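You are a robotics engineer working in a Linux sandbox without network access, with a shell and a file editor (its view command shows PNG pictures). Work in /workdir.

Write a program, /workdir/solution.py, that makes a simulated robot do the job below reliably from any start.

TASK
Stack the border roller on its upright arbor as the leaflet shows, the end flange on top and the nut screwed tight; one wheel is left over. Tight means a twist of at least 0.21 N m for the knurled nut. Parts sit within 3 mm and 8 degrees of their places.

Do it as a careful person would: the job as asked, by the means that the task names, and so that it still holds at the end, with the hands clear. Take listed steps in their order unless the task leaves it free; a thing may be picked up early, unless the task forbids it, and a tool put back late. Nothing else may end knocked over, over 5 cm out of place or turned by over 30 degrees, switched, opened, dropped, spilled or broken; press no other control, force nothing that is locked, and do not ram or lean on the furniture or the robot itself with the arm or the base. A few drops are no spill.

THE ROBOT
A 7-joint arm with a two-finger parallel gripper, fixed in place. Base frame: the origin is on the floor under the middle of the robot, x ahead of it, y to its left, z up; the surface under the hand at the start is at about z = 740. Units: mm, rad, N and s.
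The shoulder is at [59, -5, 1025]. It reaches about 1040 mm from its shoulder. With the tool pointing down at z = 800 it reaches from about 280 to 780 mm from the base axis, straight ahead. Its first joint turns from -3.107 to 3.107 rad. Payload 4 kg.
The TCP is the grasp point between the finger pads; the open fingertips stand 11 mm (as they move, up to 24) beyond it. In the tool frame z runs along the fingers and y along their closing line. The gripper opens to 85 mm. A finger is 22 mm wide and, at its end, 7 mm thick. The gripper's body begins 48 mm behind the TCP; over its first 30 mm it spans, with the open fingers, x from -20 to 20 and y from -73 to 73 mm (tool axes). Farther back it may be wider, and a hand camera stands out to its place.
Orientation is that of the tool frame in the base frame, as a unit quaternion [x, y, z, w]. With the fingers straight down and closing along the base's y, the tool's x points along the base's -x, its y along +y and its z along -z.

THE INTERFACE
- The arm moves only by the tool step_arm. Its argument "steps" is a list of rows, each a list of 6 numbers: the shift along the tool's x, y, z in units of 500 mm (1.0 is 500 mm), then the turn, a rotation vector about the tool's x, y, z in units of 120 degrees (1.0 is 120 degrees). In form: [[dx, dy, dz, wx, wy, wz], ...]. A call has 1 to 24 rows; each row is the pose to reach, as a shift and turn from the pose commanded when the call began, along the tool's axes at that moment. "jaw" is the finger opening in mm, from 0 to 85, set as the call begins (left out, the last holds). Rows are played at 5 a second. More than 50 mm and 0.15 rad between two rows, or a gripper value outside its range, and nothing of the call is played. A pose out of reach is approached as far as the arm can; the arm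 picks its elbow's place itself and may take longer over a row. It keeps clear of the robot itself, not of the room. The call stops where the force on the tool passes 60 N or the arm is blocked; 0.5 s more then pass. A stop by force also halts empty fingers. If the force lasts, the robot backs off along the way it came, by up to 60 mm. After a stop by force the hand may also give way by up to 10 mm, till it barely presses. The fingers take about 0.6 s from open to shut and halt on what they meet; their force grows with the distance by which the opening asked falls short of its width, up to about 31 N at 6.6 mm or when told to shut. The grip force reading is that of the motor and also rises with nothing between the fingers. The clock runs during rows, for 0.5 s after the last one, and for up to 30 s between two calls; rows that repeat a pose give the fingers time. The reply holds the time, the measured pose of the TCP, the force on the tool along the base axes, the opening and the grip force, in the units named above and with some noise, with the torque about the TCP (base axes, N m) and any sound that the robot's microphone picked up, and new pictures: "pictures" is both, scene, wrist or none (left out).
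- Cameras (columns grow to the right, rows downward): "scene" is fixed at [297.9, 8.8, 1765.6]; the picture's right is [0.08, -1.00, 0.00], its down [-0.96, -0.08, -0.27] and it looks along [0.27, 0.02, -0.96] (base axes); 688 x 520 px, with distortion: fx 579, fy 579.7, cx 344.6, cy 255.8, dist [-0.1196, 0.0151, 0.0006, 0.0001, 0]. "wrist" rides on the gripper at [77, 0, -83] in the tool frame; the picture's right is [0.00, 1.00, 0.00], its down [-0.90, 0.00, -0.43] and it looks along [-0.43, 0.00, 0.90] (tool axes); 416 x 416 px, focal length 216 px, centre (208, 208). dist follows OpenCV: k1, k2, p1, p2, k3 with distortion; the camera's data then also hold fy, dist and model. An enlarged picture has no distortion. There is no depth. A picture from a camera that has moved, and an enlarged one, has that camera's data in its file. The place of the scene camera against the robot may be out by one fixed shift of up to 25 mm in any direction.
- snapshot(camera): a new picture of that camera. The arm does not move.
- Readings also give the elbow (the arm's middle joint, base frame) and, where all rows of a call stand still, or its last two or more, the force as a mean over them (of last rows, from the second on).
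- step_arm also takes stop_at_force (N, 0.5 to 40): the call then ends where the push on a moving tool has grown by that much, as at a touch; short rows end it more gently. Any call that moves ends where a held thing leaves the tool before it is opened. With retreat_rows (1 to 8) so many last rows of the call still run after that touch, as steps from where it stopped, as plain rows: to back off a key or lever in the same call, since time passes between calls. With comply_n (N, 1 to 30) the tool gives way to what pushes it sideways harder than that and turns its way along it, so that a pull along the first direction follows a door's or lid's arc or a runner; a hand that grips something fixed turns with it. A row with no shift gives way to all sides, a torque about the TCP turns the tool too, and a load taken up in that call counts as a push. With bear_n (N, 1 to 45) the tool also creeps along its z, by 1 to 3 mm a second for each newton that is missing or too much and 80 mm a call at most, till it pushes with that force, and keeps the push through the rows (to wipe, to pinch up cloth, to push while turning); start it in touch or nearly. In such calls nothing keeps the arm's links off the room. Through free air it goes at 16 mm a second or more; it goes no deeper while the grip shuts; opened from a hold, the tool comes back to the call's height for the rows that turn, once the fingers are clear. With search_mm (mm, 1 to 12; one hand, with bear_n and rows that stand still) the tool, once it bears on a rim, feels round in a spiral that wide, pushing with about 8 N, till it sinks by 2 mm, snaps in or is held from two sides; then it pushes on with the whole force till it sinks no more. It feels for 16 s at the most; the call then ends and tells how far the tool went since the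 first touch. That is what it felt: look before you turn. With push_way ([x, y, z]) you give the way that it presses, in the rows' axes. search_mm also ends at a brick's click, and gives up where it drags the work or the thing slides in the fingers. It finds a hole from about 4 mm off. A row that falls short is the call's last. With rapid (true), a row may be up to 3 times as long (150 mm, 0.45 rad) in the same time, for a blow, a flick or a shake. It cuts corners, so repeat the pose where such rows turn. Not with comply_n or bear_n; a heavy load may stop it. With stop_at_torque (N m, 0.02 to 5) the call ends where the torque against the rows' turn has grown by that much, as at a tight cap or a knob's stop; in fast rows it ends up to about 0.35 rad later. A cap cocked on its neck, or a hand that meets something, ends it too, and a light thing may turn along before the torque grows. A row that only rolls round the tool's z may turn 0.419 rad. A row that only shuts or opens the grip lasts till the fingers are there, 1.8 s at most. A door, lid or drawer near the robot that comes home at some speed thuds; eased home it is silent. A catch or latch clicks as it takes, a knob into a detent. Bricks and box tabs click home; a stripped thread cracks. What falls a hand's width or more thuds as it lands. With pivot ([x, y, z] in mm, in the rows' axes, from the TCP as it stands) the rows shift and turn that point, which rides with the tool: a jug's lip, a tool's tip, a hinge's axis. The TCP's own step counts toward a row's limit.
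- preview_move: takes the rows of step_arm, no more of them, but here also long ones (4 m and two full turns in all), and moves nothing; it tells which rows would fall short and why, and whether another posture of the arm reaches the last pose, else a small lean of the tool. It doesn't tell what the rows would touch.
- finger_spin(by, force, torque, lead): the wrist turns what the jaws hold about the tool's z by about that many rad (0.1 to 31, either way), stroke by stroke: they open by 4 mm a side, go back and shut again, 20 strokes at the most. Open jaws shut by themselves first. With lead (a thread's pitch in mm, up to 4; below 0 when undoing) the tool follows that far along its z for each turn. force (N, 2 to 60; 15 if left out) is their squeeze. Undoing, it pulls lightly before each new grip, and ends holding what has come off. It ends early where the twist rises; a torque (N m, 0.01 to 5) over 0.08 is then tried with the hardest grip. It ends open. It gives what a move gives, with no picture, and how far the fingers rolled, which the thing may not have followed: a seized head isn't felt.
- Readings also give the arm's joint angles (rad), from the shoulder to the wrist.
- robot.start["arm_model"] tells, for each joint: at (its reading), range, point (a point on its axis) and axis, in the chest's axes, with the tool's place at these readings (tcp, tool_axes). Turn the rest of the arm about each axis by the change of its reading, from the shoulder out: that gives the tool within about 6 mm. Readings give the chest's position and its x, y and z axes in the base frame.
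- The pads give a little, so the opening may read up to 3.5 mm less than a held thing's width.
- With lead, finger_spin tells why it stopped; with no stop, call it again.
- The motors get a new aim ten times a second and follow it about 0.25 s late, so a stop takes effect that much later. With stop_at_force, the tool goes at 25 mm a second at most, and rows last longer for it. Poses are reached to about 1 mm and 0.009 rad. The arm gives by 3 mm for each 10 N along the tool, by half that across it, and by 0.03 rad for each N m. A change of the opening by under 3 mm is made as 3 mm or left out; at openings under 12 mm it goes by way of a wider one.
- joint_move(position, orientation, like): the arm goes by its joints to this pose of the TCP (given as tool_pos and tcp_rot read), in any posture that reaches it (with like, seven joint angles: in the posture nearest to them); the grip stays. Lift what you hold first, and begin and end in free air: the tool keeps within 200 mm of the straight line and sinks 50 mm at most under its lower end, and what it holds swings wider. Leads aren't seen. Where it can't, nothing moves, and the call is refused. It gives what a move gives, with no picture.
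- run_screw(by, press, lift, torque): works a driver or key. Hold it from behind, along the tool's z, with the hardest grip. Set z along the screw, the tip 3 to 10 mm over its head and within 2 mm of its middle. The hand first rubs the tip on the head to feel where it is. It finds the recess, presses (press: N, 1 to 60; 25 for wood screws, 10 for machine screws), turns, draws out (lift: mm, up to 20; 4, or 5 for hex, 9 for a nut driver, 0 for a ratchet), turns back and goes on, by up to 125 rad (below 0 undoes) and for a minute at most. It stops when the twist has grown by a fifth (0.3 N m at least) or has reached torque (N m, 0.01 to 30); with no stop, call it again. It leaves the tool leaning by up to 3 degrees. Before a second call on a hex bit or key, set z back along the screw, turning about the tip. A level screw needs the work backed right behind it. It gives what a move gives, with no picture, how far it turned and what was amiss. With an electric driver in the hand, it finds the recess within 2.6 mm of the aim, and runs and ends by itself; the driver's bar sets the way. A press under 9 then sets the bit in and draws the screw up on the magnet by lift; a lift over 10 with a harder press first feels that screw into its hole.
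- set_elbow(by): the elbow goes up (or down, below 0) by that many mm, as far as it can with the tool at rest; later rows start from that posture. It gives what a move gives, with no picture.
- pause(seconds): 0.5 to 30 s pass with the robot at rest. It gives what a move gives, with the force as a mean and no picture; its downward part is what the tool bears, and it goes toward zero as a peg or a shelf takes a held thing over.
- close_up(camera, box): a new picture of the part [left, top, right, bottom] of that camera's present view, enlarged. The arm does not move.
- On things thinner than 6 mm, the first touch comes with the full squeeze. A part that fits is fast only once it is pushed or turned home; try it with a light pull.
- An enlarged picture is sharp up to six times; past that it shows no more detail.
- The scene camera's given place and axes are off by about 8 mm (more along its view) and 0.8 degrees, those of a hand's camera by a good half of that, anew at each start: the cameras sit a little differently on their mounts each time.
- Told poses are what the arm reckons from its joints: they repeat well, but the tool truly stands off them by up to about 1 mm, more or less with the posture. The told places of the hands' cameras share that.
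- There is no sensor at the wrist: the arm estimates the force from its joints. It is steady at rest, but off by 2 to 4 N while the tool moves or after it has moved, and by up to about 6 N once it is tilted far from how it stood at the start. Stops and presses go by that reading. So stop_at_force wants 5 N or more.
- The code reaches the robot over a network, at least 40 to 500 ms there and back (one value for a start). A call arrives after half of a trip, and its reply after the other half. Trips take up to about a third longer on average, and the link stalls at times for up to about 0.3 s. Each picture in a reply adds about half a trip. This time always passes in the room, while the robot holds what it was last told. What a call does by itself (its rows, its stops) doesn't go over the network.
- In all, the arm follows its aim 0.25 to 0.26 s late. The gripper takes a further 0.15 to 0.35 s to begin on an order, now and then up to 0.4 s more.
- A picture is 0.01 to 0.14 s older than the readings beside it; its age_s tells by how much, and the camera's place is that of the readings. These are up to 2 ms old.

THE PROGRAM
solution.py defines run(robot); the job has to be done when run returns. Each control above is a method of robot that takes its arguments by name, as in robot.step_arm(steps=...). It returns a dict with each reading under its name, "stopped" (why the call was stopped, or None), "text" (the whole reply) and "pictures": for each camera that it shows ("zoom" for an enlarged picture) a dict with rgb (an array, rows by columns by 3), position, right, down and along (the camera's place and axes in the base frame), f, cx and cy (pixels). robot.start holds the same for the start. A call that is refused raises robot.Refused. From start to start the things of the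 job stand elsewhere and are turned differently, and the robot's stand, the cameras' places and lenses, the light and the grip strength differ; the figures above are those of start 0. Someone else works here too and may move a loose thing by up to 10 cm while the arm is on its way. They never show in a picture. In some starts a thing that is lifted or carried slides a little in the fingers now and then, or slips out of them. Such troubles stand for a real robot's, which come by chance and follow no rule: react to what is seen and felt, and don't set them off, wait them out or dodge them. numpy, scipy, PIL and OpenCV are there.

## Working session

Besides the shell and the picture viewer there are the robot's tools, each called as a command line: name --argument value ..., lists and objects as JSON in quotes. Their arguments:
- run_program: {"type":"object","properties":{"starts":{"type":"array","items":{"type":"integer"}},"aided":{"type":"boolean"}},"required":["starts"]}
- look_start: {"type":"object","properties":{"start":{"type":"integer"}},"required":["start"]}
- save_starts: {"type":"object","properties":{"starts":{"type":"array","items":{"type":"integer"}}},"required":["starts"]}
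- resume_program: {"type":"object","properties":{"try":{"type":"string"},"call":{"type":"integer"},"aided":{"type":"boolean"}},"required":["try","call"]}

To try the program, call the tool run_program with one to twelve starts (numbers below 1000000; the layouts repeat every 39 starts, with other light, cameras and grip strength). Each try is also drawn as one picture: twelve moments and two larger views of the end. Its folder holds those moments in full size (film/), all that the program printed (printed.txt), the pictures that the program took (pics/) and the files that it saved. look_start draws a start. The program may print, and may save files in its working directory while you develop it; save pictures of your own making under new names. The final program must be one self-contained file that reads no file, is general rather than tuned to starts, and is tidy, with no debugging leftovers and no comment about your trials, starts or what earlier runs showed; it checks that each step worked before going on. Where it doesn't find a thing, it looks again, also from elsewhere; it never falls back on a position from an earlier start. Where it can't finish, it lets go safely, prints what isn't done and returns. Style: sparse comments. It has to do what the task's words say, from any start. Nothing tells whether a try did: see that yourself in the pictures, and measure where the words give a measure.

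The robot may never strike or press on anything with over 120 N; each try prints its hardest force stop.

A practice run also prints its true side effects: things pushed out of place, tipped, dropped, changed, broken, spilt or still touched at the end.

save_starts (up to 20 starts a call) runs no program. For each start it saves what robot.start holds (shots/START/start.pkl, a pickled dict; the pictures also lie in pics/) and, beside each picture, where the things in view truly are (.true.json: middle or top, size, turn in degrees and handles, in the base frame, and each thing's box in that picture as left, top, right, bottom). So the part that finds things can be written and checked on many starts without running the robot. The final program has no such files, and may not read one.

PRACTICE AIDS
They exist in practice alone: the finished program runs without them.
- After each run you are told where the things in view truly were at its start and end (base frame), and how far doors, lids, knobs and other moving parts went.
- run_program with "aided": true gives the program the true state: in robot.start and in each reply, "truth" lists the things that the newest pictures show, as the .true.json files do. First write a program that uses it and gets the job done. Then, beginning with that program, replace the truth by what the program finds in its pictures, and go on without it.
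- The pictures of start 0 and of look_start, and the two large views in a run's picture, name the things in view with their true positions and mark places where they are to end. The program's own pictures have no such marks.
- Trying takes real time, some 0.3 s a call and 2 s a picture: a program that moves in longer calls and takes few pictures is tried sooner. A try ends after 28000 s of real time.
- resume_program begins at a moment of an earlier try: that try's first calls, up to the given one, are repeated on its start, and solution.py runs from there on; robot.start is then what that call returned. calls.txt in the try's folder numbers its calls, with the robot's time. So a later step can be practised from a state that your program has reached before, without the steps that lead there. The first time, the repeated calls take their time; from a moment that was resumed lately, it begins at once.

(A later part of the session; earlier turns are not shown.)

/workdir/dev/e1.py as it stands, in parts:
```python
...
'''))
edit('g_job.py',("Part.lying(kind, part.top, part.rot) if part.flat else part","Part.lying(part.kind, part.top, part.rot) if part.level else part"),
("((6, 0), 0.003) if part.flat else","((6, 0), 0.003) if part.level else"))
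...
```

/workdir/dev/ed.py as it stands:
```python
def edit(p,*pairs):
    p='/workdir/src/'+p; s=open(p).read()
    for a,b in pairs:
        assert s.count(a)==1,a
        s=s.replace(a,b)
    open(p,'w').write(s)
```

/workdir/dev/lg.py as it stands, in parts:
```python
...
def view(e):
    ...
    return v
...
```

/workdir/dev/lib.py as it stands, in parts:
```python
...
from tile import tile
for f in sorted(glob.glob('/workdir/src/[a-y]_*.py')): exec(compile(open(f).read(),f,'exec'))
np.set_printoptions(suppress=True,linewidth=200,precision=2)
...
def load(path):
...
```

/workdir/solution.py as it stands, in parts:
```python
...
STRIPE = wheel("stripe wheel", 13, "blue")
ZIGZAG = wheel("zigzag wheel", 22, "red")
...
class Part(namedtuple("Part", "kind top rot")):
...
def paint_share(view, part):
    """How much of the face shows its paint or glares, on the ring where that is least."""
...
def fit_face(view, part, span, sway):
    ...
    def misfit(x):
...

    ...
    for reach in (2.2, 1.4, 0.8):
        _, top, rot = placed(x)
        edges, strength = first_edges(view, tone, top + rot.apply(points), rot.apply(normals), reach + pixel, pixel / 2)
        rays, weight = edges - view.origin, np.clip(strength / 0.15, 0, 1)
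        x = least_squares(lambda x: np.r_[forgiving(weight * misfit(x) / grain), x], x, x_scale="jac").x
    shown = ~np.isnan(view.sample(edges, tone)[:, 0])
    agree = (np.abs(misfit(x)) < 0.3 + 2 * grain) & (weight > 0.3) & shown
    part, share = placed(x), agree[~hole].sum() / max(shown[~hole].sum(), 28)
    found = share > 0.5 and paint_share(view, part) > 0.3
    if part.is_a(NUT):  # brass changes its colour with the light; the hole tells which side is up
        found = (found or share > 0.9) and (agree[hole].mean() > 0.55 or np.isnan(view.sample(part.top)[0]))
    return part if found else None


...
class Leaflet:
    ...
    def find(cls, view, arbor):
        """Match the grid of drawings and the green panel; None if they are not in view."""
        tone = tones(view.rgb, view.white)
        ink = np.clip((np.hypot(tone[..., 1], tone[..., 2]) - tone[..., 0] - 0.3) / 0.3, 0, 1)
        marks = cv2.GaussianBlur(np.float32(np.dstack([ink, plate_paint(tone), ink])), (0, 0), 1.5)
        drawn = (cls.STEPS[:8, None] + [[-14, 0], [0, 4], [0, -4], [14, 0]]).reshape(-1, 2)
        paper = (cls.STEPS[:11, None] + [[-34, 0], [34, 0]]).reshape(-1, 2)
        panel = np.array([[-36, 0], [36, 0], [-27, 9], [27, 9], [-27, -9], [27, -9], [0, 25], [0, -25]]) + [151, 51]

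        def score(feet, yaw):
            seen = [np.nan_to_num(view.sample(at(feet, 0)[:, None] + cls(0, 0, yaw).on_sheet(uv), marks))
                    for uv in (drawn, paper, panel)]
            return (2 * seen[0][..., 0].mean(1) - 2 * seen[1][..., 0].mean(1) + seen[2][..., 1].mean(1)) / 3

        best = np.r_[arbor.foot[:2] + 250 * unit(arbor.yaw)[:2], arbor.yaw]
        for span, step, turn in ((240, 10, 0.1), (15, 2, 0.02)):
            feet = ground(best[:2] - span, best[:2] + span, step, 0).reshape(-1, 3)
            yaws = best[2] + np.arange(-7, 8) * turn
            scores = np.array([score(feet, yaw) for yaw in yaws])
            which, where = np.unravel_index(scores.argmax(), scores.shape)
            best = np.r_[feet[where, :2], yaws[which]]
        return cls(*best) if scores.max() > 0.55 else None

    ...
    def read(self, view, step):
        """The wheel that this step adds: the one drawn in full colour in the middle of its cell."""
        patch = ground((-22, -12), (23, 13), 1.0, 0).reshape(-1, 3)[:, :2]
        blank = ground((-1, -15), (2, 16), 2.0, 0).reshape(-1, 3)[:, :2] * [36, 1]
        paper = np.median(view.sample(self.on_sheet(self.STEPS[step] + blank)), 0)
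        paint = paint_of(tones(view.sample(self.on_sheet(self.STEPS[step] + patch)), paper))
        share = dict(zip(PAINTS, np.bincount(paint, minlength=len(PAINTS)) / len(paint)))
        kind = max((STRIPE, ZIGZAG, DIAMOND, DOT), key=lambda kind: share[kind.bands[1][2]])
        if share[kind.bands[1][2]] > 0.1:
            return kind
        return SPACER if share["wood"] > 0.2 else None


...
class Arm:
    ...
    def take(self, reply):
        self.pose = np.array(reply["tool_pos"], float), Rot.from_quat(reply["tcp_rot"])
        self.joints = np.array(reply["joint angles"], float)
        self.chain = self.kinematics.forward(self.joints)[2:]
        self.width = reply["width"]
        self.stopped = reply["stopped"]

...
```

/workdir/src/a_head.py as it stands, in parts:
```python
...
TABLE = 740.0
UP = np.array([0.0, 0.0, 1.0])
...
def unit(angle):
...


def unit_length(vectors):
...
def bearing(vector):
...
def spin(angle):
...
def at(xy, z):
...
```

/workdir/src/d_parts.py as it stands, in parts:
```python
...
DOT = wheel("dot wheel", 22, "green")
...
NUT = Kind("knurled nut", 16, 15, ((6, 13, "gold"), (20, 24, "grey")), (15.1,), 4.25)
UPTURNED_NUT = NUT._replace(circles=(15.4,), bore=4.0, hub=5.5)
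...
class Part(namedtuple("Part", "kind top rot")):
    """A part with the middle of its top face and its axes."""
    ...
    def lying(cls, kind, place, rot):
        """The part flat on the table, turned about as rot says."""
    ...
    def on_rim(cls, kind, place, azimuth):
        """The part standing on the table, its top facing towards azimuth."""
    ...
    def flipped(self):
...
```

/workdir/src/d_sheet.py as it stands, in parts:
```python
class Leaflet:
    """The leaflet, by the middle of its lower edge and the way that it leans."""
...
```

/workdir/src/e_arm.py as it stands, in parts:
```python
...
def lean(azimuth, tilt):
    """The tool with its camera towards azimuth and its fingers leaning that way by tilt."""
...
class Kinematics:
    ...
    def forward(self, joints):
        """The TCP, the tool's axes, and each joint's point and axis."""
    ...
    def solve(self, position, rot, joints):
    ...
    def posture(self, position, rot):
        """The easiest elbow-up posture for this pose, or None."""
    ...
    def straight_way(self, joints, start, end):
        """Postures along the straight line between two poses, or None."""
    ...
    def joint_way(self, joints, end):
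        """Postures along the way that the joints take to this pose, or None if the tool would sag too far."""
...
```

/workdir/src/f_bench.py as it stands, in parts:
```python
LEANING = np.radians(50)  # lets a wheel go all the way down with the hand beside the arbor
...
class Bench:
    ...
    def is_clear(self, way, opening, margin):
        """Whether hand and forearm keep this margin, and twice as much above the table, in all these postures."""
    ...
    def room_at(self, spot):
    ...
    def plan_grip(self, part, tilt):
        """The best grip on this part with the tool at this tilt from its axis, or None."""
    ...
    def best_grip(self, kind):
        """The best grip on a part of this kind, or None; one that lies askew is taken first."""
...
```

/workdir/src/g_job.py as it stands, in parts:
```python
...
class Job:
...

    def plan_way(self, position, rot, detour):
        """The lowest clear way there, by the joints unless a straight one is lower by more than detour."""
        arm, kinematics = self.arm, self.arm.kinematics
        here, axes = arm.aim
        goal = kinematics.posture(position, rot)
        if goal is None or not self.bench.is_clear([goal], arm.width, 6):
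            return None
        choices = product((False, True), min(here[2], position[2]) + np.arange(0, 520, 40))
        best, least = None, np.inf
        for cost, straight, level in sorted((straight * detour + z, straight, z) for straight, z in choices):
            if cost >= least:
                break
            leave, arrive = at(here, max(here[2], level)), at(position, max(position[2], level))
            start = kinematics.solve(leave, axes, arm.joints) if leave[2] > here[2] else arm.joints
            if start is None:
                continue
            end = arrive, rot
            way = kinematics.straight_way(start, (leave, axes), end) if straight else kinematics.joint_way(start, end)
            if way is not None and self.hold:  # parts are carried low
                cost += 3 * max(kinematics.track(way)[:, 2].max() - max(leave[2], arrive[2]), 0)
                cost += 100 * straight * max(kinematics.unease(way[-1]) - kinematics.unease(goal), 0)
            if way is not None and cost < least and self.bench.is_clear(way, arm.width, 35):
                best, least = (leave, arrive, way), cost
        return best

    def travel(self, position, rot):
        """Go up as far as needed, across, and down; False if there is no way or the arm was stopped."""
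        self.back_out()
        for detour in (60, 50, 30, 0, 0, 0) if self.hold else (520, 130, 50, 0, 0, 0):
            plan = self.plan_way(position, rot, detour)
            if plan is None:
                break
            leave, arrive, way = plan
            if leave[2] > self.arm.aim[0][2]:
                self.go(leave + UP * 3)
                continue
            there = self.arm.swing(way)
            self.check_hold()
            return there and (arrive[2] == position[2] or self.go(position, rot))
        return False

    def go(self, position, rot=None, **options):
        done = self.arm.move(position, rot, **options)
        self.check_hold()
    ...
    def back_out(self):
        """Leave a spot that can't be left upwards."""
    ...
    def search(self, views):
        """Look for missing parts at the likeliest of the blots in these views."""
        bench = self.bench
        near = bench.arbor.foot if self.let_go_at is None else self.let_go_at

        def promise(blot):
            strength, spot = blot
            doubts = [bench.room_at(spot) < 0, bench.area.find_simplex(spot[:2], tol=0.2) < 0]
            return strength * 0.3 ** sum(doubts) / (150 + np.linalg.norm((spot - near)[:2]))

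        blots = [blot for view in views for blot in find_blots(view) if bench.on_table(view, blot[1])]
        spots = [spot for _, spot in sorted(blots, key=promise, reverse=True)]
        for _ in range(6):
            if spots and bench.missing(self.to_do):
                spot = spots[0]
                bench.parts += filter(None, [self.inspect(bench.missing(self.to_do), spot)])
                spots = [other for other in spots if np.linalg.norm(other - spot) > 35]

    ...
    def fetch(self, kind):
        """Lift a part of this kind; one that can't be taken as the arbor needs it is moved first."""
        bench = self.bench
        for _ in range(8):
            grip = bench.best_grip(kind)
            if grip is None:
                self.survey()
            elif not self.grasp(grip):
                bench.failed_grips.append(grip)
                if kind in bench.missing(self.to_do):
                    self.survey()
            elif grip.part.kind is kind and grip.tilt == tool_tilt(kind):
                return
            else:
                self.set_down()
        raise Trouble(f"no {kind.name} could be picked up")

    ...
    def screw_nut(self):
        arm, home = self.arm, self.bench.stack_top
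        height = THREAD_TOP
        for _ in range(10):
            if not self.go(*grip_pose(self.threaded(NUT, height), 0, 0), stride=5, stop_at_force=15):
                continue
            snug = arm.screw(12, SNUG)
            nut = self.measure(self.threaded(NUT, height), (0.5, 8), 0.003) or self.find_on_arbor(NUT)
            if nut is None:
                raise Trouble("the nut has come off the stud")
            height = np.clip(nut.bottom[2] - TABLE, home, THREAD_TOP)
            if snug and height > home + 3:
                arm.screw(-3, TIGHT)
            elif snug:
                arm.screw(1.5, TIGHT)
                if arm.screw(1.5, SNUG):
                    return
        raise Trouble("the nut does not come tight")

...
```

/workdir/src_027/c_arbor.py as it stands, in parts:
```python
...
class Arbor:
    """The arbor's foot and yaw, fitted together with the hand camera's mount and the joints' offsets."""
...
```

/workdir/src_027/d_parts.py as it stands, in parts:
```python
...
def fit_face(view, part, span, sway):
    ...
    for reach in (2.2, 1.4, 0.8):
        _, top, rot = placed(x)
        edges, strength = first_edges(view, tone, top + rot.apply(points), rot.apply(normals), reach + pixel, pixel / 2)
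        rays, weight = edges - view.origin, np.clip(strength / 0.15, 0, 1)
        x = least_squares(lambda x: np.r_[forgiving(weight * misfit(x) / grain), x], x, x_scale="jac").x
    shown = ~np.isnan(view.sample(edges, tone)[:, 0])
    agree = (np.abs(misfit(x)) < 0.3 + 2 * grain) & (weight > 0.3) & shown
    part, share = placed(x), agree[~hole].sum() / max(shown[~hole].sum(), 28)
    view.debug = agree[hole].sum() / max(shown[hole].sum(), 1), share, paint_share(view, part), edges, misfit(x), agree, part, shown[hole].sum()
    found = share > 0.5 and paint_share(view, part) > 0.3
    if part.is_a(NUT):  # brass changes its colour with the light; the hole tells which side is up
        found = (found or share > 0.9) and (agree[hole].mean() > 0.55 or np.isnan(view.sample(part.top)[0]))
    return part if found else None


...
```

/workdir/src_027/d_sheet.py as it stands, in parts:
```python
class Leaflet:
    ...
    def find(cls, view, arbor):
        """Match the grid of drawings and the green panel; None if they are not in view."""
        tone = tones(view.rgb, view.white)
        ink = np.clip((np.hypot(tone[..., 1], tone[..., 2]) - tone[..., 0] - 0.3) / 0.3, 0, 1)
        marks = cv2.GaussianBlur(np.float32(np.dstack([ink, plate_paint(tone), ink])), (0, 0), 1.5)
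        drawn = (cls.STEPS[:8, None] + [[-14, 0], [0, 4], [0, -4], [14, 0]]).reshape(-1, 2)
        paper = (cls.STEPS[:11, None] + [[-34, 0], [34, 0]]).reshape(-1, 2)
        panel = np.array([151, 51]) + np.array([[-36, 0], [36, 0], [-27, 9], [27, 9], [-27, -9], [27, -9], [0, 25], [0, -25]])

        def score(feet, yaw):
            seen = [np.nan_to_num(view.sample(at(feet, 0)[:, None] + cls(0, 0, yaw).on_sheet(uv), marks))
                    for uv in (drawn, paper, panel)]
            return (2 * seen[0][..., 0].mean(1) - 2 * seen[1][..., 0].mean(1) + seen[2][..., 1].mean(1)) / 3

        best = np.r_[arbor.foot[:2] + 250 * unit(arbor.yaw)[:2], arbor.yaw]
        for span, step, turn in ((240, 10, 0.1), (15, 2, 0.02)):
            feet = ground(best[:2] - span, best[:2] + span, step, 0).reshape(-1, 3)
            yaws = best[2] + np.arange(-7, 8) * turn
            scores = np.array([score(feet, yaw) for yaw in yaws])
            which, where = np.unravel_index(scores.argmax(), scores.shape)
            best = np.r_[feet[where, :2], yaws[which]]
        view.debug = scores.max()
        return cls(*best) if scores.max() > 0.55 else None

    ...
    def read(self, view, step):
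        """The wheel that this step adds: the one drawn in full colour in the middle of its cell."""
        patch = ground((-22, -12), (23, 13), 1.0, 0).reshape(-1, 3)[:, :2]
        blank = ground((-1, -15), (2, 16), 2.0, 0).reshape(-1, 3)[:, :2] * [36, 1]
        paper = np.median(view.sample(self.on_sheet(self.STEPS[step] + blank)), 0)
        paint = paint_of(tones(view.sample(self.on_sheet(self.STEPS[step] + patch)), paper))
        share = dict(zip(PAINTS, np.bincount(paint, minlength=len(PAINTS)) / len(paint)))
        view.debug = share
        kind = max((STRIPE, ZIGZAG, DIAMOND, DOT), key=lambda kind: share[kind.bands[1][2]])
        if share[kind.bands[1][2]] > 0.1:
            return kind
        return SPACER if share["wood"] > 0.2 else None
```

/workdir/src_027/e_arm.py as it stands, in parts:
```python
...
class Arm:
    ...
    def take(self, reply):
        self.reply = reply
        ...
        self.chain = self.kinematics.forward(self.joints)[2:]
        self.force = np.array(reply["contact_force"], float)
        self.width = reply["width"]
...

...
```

```bash
cd /workdir && cat > dev/events2.py <<'EOF'
import sys, glob, json, os, numpy as np, cv2
tiles = []
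for d in sorted(glob.glob(f'runs/{sys.argv[1]}_start*')):
    calls = [l.split() for l in open(d + '/calls.txt')]
    pics = sorted((int(os.path.basename(f).split('_')[0]), f[:-5], json.load(open(f))) for f in glob.glob(d + '/pics/*.json') if 'scene' not in f)
    prev_high = True
    for k, (n, name, j) in enumerate(pics):
        z = j['position'][2]; high = abs(z - 1200) < 12
        if high and not prev_high and n > 60:
            m = pics[k-1][0]
            seq = ''.join({'step_arm':'s','joint_move':'J','close_up':'c','snapshot':'p','finger_spin':'F'}[c[3]] for c in calls[m-8:n-1])
            print(d[-2:], m, n, 'z', [round(p[2]['position'][2]) for p in pics[k-3:k]], seq[:7] + '|' + seq[7:])
            im = cv2.resize(cv2.imread(pics[k-1][1] + '.png'), (250, 250)); cv2.putText(im, f'{d[-2:]} #{m}', (4, 20), 0, 0.7, (0, 0, 255), 2); tiles.append(im)
        prev_high = high
while len(tiles) % 6: tiles.append(tiles[0] * 0)
cv2.imwrite('dev/v.jpg', np.vstack([np.hstack(tiles[i:i+6]) for i in range(0, len(tiles), 6)]))
EOF
python dev/events2.py 028
```

```text
52 314 319 z [1040, 997, 907] pscscss|ssssJ
52 353 361 z [998, 907, 867] cscsssJ|JJJsssss
53 290 303 z [977, 887, 847] scsJpsc|scsscsJcscsss
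54 300 306 z [916, 876, 922] JJJJJJJ|JJJsps
54 385 391 z [1039, 980, 891] csscsJc|scscsc
55 277 285 z [1007, 917, 876] sJpscsc|ssscsJss
55 342 348 z [1087, 1088, 1088] sJJcccJ|cccJcc
55 376 383 z [932, 954, 953] Jspscsc|sscssJs
55 450 459 z [981, 890, 851] ccJcccJ|cJcJcJcsJ
55 483 488 z [932, 980, 890] scssFcs|FcsFc
56 152 160 z [1071, 952, 952] sJcsJJs|csJJJcss
58 217 230 z [1006, 915, 876] JscsJcs|JscsssJJJJpsc
59 314 324 z [980, 890, 851] Jpscscs|ssssssJJcc
59 355 365 z [1008, 918, 878] scscsss|JJJsssssss
59 396 413 z [1008, 918, 879] JcccJcJ|cJcsJJJJcsJJpscss
59 460 465 z [954, 977, 890] cssJJJp|scscs
59 515 526 z [983, 894, 853] Jssssss|sJcccJcccJc
59 556 572 z [1008, 918, 878] csJJJJc|ssJJJpscsssJcccJ
59 620 625 z [954, 983, 895] JcccJcJ|cJcsJ
59 656 665 z [973, 886, 848] cscssFc|sFcsFcsFc
60 192 201 z [917, 877, 922] csJcsJJ|JcsJpscsc
60 344 348 z [1086, 1086, 1087] scscssc|sJJJ
60 413 418 z [1040, 981, 891] sscsJcs|cscsc
```

View /workdir/dev/v.jpg

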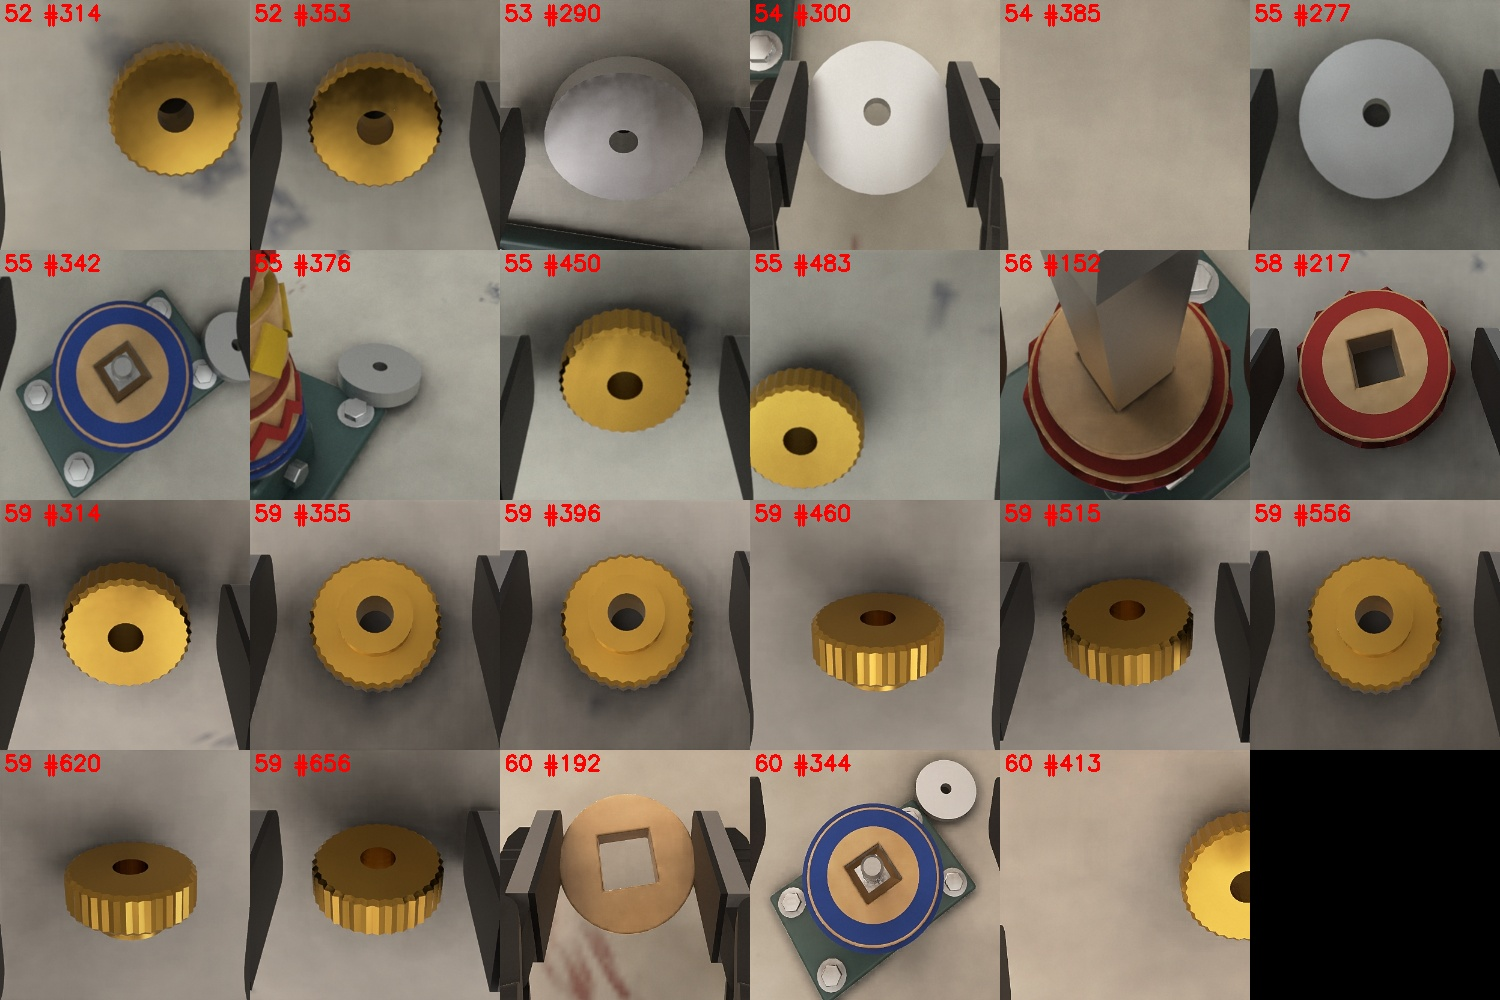

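```bash
cd /workdir && cat > dev/seq.py <<'EOF'
import sys, glob, json, os, numpy as np, cv2
tiles = []
for spec in sys.argv[1:]:
    run, a, b = spec.split(':')
    pics = sorted((int(os.path.basename(f).split('_')[0]), f[:-5], json.load(open(f))) for f in glob.glob(f'runs/{run}/pics/*.json') if 'scene' not in f)
    for n, name, j in pics:
        if int(a) <= n <= int(b) and abs(j['position'][2] - 1200) > 12:
            im = cv2.resize(cv2.imread(name + '.png'), (200, 200)); p = j['position']
            cv2.putText(im, f'{run[-2:]} #{n}', (3, 16), 0, 0.55, (0, 0, 255), 2); cv2.putText(im, f'{p[0]:.0f} {p[1]:.0f} {p[2]:.0f}', (3, 194), 0, 0.5, (255, 0, 0), 2); tiles.append(im)
print(len(tiles))
while len(tiles) % 8: tiles.append(tiles[0] * 0)
cv2.imwrite('dev/v.jpg', np.vstack([np.hstack(tiles[i:i+8]) for i in range(0, len(tiles), 8)]))
EOF
python dev/seq.py 028_start55:270:342 028_start60:315:344
```

```text
27
```

View /workdir/dev/v.jpg

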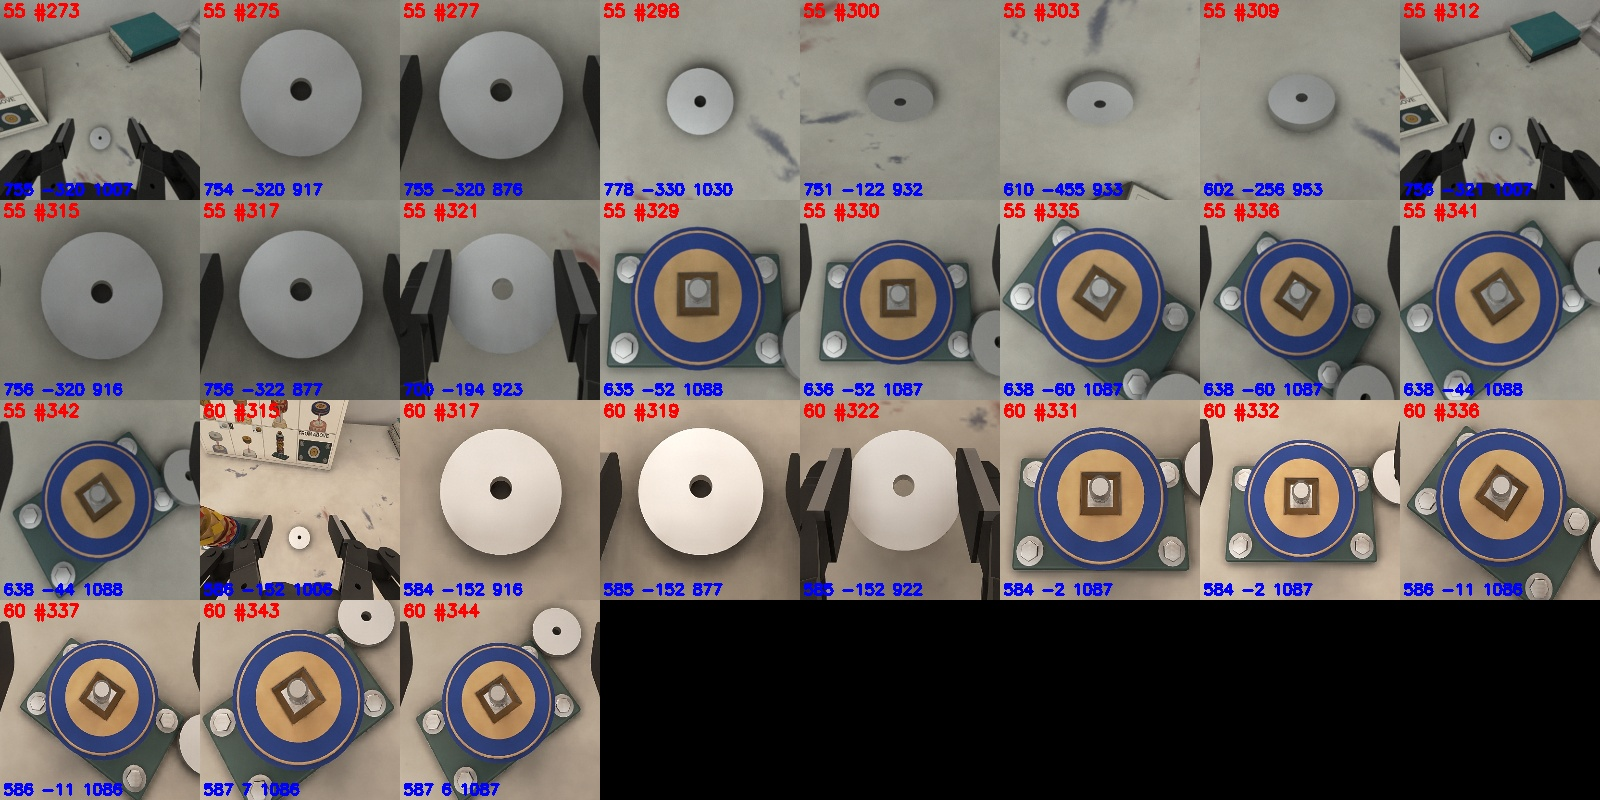

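```bash
cd /workdir && python dev/seq.py 028_start59:305:670; sed -n '300,672p' runs/028_start59/calls.txt | awk '{printf "%s", ($4=="step_arm"?"s":$4=="joint_move"?"J":$4=="close_up"?"c":$4=="snapshot"?"p":"F")}'
```

```text
50
scJcssJJpscscsssssssJJcccJcccJcccJcJcsJscJcssJJpscscsssJJJsssssssJcccJcccJcccJcccJcccJcccJcccJcJcJcsJJJJcsJJpscsssJcccJcccJcccJcccJcccJcccJcccJcJcJcsJJJJcssJJJpscscsssJJsssJcccJcccJcccJcJcJcsJJJJcsJpscscsssJJJsssssssJcccJcccJcccJcccJcccJcccJcccJcJcJcsJJJJcssJJJpscsssJcccJcccJcccJcJcJcsJJJJcsJJpscscssssssJcccJcccJcccJcJcJcsJJJJcssJJpscscssscsJcscsscscssFcsFcsFcsFcFFss
```

View /workdir/dev/v.jpg

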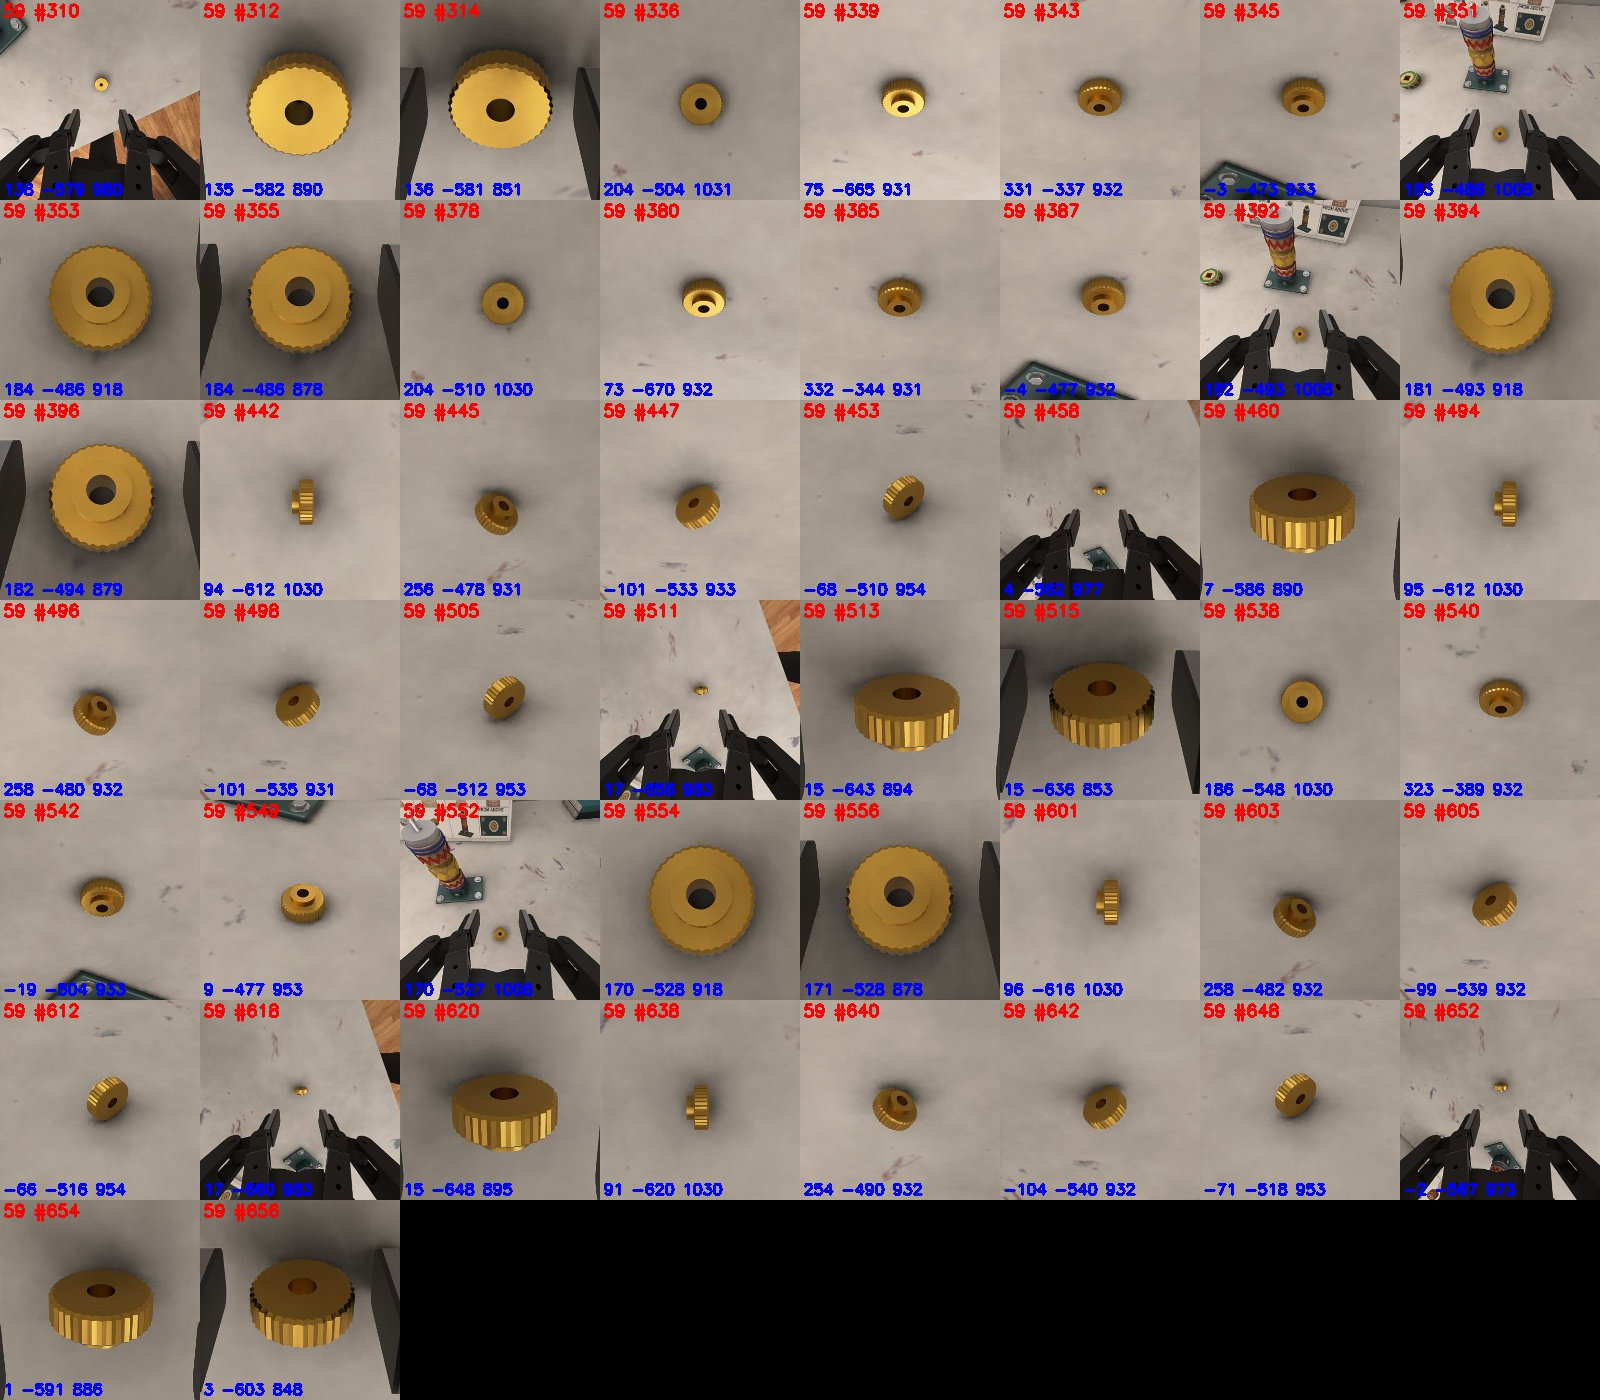

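```bash
cd /workdir && cp solution.py final_028.py && cp -r src src_028 && cat > dev/bd.py <<'EOF'
import glob, sys
s = ''.join(open(f).read() for f in sorted(glob.glob('/workdir/src/[a-y]_*.py')))
def ins(before, line):
    global s
    assert s.count(before) == 1, before
    s = s.replace(before, line + '\n' + before)
ins("    found = share > 0.5 and", "    view.debug = agree[hole].sum() / max(shown[hole].sum(), 1), share, paint_share(view, part), edges, misfit(x), agree, part, shown[hole].sum()")
ins("        return cls(*best) if", "        view.debug = scores.max()")
ins("        kind = max((STRIPE, ZIGZAG", "        view.debug = share")
ins('        self.width = reply["width"]', '        self.force = np.array(reply["contact_force"], float)')
open('/workdir/dev/core.py', 'w').write(s)
if len(sys.argv) > 1:
    open('/workdir/solution.py', 'w').write(s + ''.join(open(f).read() for f in sys.argv[1:]))
EOF
python dev/bd.py; ls shots | tr '\n' ' '; ls dev; grep -n "arbor \[\|leaflet#" runs/027_start43/trace.txt | cut -c1-220; grep -n "  parts" runs/027_start43/trace.txt | cut -c1-200 | tail -5
```

```text
0 1 10 11 12 13 14 15 16 17 18 19 2 20 21 22 23 24 25 26 27 28 29 3 30 31 32 33 34 35 36 37 38 39 4 5 6 7 8 9 base.py
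bd.py
cal.py
cal2.py
cal3.py
col.py
core.py
det.py
e1.py
ed.py
events.py
events2.py
ft.pkl
ft.py
grid.py
lay.py
leaf.py
lf.py
lg.py
lib.py
m0.jpg
m12.jpg
m18.jpg
m24.jpg
m30.jpg
m36.jpg
m6.jpg
mc.py
meas.py
mont.py
nutfits.py
odd.py
peaks.py
peaks2.py
refit.py
reposes.py
reposes.txt
seq.py
sess.pkl
shares.py
sm.py
src_018
src_024
t1.py
t2.py
t3.py
t4.py
t5.py
tile.py
up.py
up2.py
up3.py
up4.py
v.jpg
v2.jpg
z_collect.py
z_debug.py
z_debug_027.py
z_lenient.py
z_scatter.py
9:  leaflet#1 0.75177175 (array([858.66, -79.95, 740.  ]), np.float64(-2.2186013071505344))
53:  arbor [650.46  -0.27 739.81] 0.07411924511550293 [-2.72  4.03 -6.89  0.   -0.   -0.  ] [-0.   -0.    0.03  0.03 -0.06 -0.05  0.  ] 0.07028393829112603
76:  parts ['diamon [550.9  -11.67 770.  ] yaw 30.0 tilt 0.0', 'knurle [ 738.9  -145.67  755.  ] yaw 0.0 tilt 0.0', 'end fl [ 790.9  -321.67  750.  ] yaw 0.0 tilt 0.0', 'zigzag [ 485.15 -129.5   762. 
190:  parts ['end fl [ 791.66 -322.62  750.  ] yaw 0.0 tilt 0.0', 'knurle [ 739.66 -146.62  755.  ] yaw 0.0 tilt 0.0', 'zigzag [ 485.73 -128.55  762.  ] yaw 40.0 tilt 0.0', 'dot wh [610.65 224.55 762.
527:  parts ['dot wh [611.31 224.5  762.  ] yaw 5.0 tilt 0.0', 'knurle^ [745.1  -87.99 755.  ] yaw -89.2 tilt 0.0']
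631:  parts ['dot wh [610.87 224.5  762.  ] yaw 5.0 tilt 0.0', 'knurle^ [ 627.76 -215.03  757.24] yaw -22.7 tilt 89.8']
741:  parts ['knurle [ 576.08 -207.85  755.  ] yaw 0.0 tilt 0.0', 'dot wh [610.06 224.55 762.  ] yaw 5.0 tilt 0.0']
```

save_starts --starts '[43,59]'

```text
shots/43: start.pkl, pics/000_scene.true.json, pics/000_wrist.true.json
shots/59: start.pkl, pics/000_scene.true.json, pics/000_wrist.true.json
```

```bash
cd /workdir && cat > dev/rim1.py <<'EOF'
import pickle, sys, types
sys.path.insert(0, '/workdir/dev')
from core import *
np.set_printoptions(suppress=True, linewidth=200, precision=2)
start = pickle.load(open('shots/43/start.pkl', 'rb'))
robot = types.SimpleNamespace(start=start)
job = Job(robot); b = job.bench; k = job.arm.kinematics
b.arbor = Arbor(650.46, -0.27, 0.0); b.leaflet = Leaflet(858.66, -79.95, np.radians(-2.2)); b.stack_top = 174
dot = Part.lying(DOT, np.array([611, 224, 0.]), spin(0))
spot = np.array([625., -221.6, 740])
nut = Part.on_rim(UPTURNED_NUT, spot, bearing(spot) + np.pi / 2)
b.parts = [dot, nut]
q = np.array([-0.04, 1.19, 0.04, 0.73, 0.58, 1.62, 1.28])
tcp, tool, *_ = k.forward(q)
job.arm.joints = q; job.arm.aim = job.arm.pose = (tcp, Rot.from_matrix(tool)); job.arm.width = 48.3
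g = b.best_grip(NUT); print(g.cost, g.position, np.degrees(g.tilt), g.rot.apply(UP), g.rot.apply([1,0,0]), 'now', tool[:, 2], tool[:, 0])
across = g.rot.apply([0, 1, 0]); way_in = unit_length(UP - across * across[2])
entry = g.position + way_in * 130, g.rot
goal = k.posture(*entry); print('goal', goal, b.is_clear([goal], 48.3, 6))
print(job.plan_way(*entry, 520))
for level in 845 + np.arange(0, 520, 40):
    leave, arrive = at(tcp, max(tcp[2], level)), at(entry[0], max(entry[0][2], level))
    s = k.solve(leave, job.arm.aim[1], q)
    if s is None: print(level, 'no start'); continue
    for name, w in (('joint', k.joint_way(s, (arrive, g.rot))), ('straight', k.straight_way(s, (leave, job.arm.aim[1]), (arrive, g.rot)))):
        print(level, name, None if w is None else (len(w), b.is_clear(w, 48.3, 35), b.is_clear(w, 48.3, 15)), end='; ')
    print()
EOF
python dev/rim1.py
```

```text
3.4356920097802712 [ 617.39 -240.    765.7 ] 50.0 [ 0.29  0.58 -0.76] [-0.19 -0.74 -0.64] now [-0.36 -0.56 -0.75] [ 0.13  0.76 -0.63]
goal [-0.75  0.93 -0.02  1.13 -0.67  1.37 -0.9 ] True
None
845 joint (68, False, False); 845 straight (170, False, False); 
885 joint None; 885 straight (145, False, True); 
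925 joint None; 925 straight None; 
965 joint None; 965 straight None; 
1005 joint None; 1005 straight None; 
1045 no start
1085 no start
1125 no start
1165 no start
1205 no start
1245 no start
1285 no start
1325 no start
```

```bash
cd /workdir && cat > /tmp/via.py <<'EOF'
import sys; sys.path.insert(0, '/workdir/dev')
from ed import edit
edit('g_job.py',
('''    def plan_way(self, position, rot, detour):
''', '''    def plan_way(self, position, rot, goal, detour):
'''),
('''        goal = kinematics.posture(position, rot)
        if goal is None or not self.bench.is_clear([goal], arm.width, 6):
            return None
        choices =''', '''        choices ='''),
('''    def travel(self, position, rot):
        """Go up as far as needed, across, and down; False if there is no way or the arm was stopped."""
        self.back_out()
        for detour in (60, 50, 30, 0, 0, 0) if self.hold else (520, 130, 50, 0, 0, 0):
            plan = self.plan_way(position, rot, detour)
''', '''    def travel(self, position, rot, direct=False):
        """Go up, across and down, or else by way of an easy pose; False if there is no way or the arm was stopped."""
        self.back_out()
        goal = self.arm.kinematics.posture(position, rot)
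        if goal is None or not self.bench.is_clear([goal], self.arm.width, 6):
            return False
        for detour in (60, 50, 30, 0, 0, 0) if self.hold else (520, 130, 50, 0, 0, 0):
            plan = self.plan_way(position, rot, goal, detour)
'''),
('''            return there and (arrive[2] == position[2] or self.go(position, rot))
        return False
''', '''            return there and (arrive[2] == position[2] or self.go(position, rot))
        midway = bearing(self.arm.aim[0] + position)
        easy = at(480 * unit(midway), TABLE + 280), lean(midway, 0.25)
        return not direct and self.travel(*easy, direct=True) and self.travel(position, rot, direct=True)
'''),
('''        for _ in range(6):
            with suppress(Lost):
''', '''        for _ in range(12):
            with suppress(Lost):
'''),
('''        for _ in range(8):
            grip = bench.best_grip(kind)
''', '''        for _ in range(10):
            grip = bench.best_grip(kind)
'''))
EOF
python /tmp/via.py && python dev/bd.py && cat > dev/rim2.py <<'EOF'
import pickle, sys, types, time
sys.path.insert(0, '/workdir/dev')
from core import *
np.set_printoptions(suppress=True, linewidth=200, precision=2)
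start = pickle.load(open('shots/43/start.pkl', 'rb'))
job = Job(types.SimpleNamespace(start=start)); b = job.bench; arm = job.arm; k = arm.kinematics
b.arbor = Arbor(650.46, -0.27, 0.0); b.leaflet = Leaflet(858.66, -79.95, np.radians(-2.2)); b.stack_top = 174
dot = Part.lying(DOT, np.array([611, 224, 0.]), spin(0))
def put(q):
    tcp, tool, *_ = k.forward(q); arm.joints = q; arm.aim = arm.pose = (tcp, Rot.from_matrix(tool))
legs = []
def move(position, rot=None, **o):
    rot = arm.aim[1] if rot is None else rot
    q = k.solve(position, rot, arm.joints)
    if q is None: return False
    put(q); arm.aim = arm.pose = (position, rot); return True
def swing(way): put(way[-1]); legs.append(len(way)); return True
arm.move, arm.swing = move, swing; arm.width = 48.3
ok = n = via = 0
for x in (480, 540, 600, 660):
  for y in (-420, -330, -220, 130, 330, 420):
    spot = np.array([x, y, 740.])
    nut = Part.on_rim(UPTURNED_NUT, spot, bearing(spot) + np.pi / 2); b.parts = [dot]
    if b.room_at(spot) < 60: continue
    g0 = b.plan_grip(nut, LEANING)
    if not g0 or g0.side_entry or not b.plan_grip(nut.flipped(), LEANING): continue
    put(k.posture(g0.position + UP * 80, g0.rot)); b.parts = [dot, nut]
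    g = b.best_grip(NUT); across = g.rot.apply([0, 1, 0]); legs.clear()
    r = job.travel(*(g.side_entry or (g.position + unit_length(UP - across * across[2]) * 130, g.rot)))
    print(x, y, round(np.degrees(g.tilt)), r, legs, end=' | ')
EOF
python dev/rim2.py
```

```text
480 -420 50 True [75] | 480 -330 50 True [69] | 480 -220 50 True [65] | 480 130 50 True [57] | 480 330 50 True [72] | 480 420 50 True [192] | 540 -420 50 True [181] | 540 -330 50 True [74] | 540 -220 50 True [69] | 540 130 50 True [68] | 540 330 90 True [71] | 600 -330 50 True [182] | 600 -220 50 True [57, 41] | 660 -220 50 True [60, 47] | 
```

```bash
cd /workdir && python dev/bd.py dev/z_debug.py && wc -l solution.py && cat dev/z_scatter.py | head -50 && cat dev/sm.py | head -30
```

```text
1519 solution.py


def scatter(job, seed):
    rng = np.random.default_rng(seed)
    arm, bench = job.arm, job.bench
    job.find_arbor(); job.to_do = job.read_leaflet() + [FLANGE, NUT]; job.gauge_arbor(); job.survey()
    todo = [p for p in bench.parts if p.kind is not DOT]
    rng.shuffle(idx := np.arange(len(todo)))
    modes = ['edge', 'plate', 'edge', 'part', 'edge', 'plate']
    placed = []; sides = [1, -1, 0]
    for i, mode in zip(idx, modes):
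        p = min(bench.parts, key=lambda q: q.gap(todo[i].top))
        grip = bench.plan_grip(p, LEANING)
        try:
            if not (grip and job.grasp(grip)): continue
            part = job.in_hand(); r = part.kind.radius; pos, rot = arm.pose
            if mode == 'edge':
                for _ in range(30):
                    new = lean(bearing(pos) + rng.uniform(-2.2, 2.2), -np.radians(40))
                    turn = new * rot.inv(); mid = at(part.middle, TABLE + r + 1); goal = mid + turn.apply(pos - part.middle)
                    if all(arm.kinematics.reaches(goal + UP * h, new) for h in (0, 70)) and bench.clearance(goal + new.apply(hand_shape(2 * r + 16))) > 5: break
                else: job.set_down(); continue
                if not job.travel(goal + UP * 70, new): job.set_down(); continue
                job.go(goal, stride=5, stop_at_force=8)
            else:
                a = bench.arbor
                if mode == 'plate':
                    side = sides.pop(0)
                    local = [rng.uniform(-25, 25), side * (64 + rng.uniform(0.2, 0.6) * r)] if side else [-39 - 0.75 * r, rng.uniform(-40, 40)]
                    mid = a.foot + spin(a.yaw).apply([*local, 22 + part.kind.height / 2]); az = a.yaw + (side * 0.0 if side else 0)
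                else:
                    o = [q for q in bench.parts if q.kind is DOT][0]
                    mid = o.top + unit(rng.uniform(0, 6.28)) * rng.uniform(22, 36) + UP * (5 + part.kind.height / 2); az = bearing(mid)
                for extra in (0, 0.5, -0.5, 1.0, -1.0, 1.5, -1.5):
                    new = lean(az + extra, LEANING); turn = new * rot.inv(); goal = mid + turn.apply(pos - part.middle)
                    if all(arm.kinematics.reaches(goal + UP * h, new) for h in (0, 100)) and bench.clearance(goal + new.apply(hand_shape(2 * r + 16))) > 3: break
                else: job.set_down(); continue
                if not job.travel(goal + UP * 40, new): job.set_down(); continue
                job.go(goal, stride=5, stop_at_force=8)
            q = job.carried(); job.let_go(); job.go(arm.aim[0] + UP * 100)
            bench.parts.append(q); placed.append((mode, q))
        except Lost:
            job.free_hand(); job.rise_to(150)
    return placed


def work(job):
    seed = int(abs(job.robot.start['tool_pos'][1]) * 10)
    placed = scatter(job, seed)
    say('SCATTERED', [(m, q.kind.name[:3], *q.middle.round()) for m, q in placed])
import sys,re,glob
for d in sorted(glob.glob(f'/workdir/runs/{sys.argv[1]}_start{sys.argv[3] if len(sys.argv)>3 else "*"}')):
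    T=open(d+'/trace.txt').read().split('\n'); print('==',d.split('/')[-1]); cur=''; n=0; last=''; prev=''
    for i,l in enumerate(T,1):
        if l.startswith('> stack') or l.startswith('> screw'): cur=l[2:]
        if l.startswith('>'): last=l
        m=re.search(r'moved \[([^\]]*)\]',l)
        big=m and max(abs(float(x)) for x in m.group(1).split())>3.5 and 'knurle' not in l
        stop=l.startswith('  t=') and re.search(r'\] ([a-z].*)$',l.split('q=')[1]) and 'rolled' not in l and not re.search(r'\]\s+stops so far=\d+$',l)
        if 'FAIL' in l and 'find_on' in last: continue
        if 'FAIL' in l or big or stop or l.startswith(('< grasp','< LOST in thread','< LOST in fetch','> find_on','> set_down','> inspect','Traceback')) or (l.startswith('> survey') and cur):
            if l==prev: continue
            n+=1; prev=l
            l=re.sub(r'q=\[[^\]]*\]|; the commanded.*|stopped in row \d+: | by as much as was asked','',l)
            if n<=int(sys.argv[2]) : print(' ',i,cur[6:12],re.sub(r'\s+',' ',l)[:140])
```

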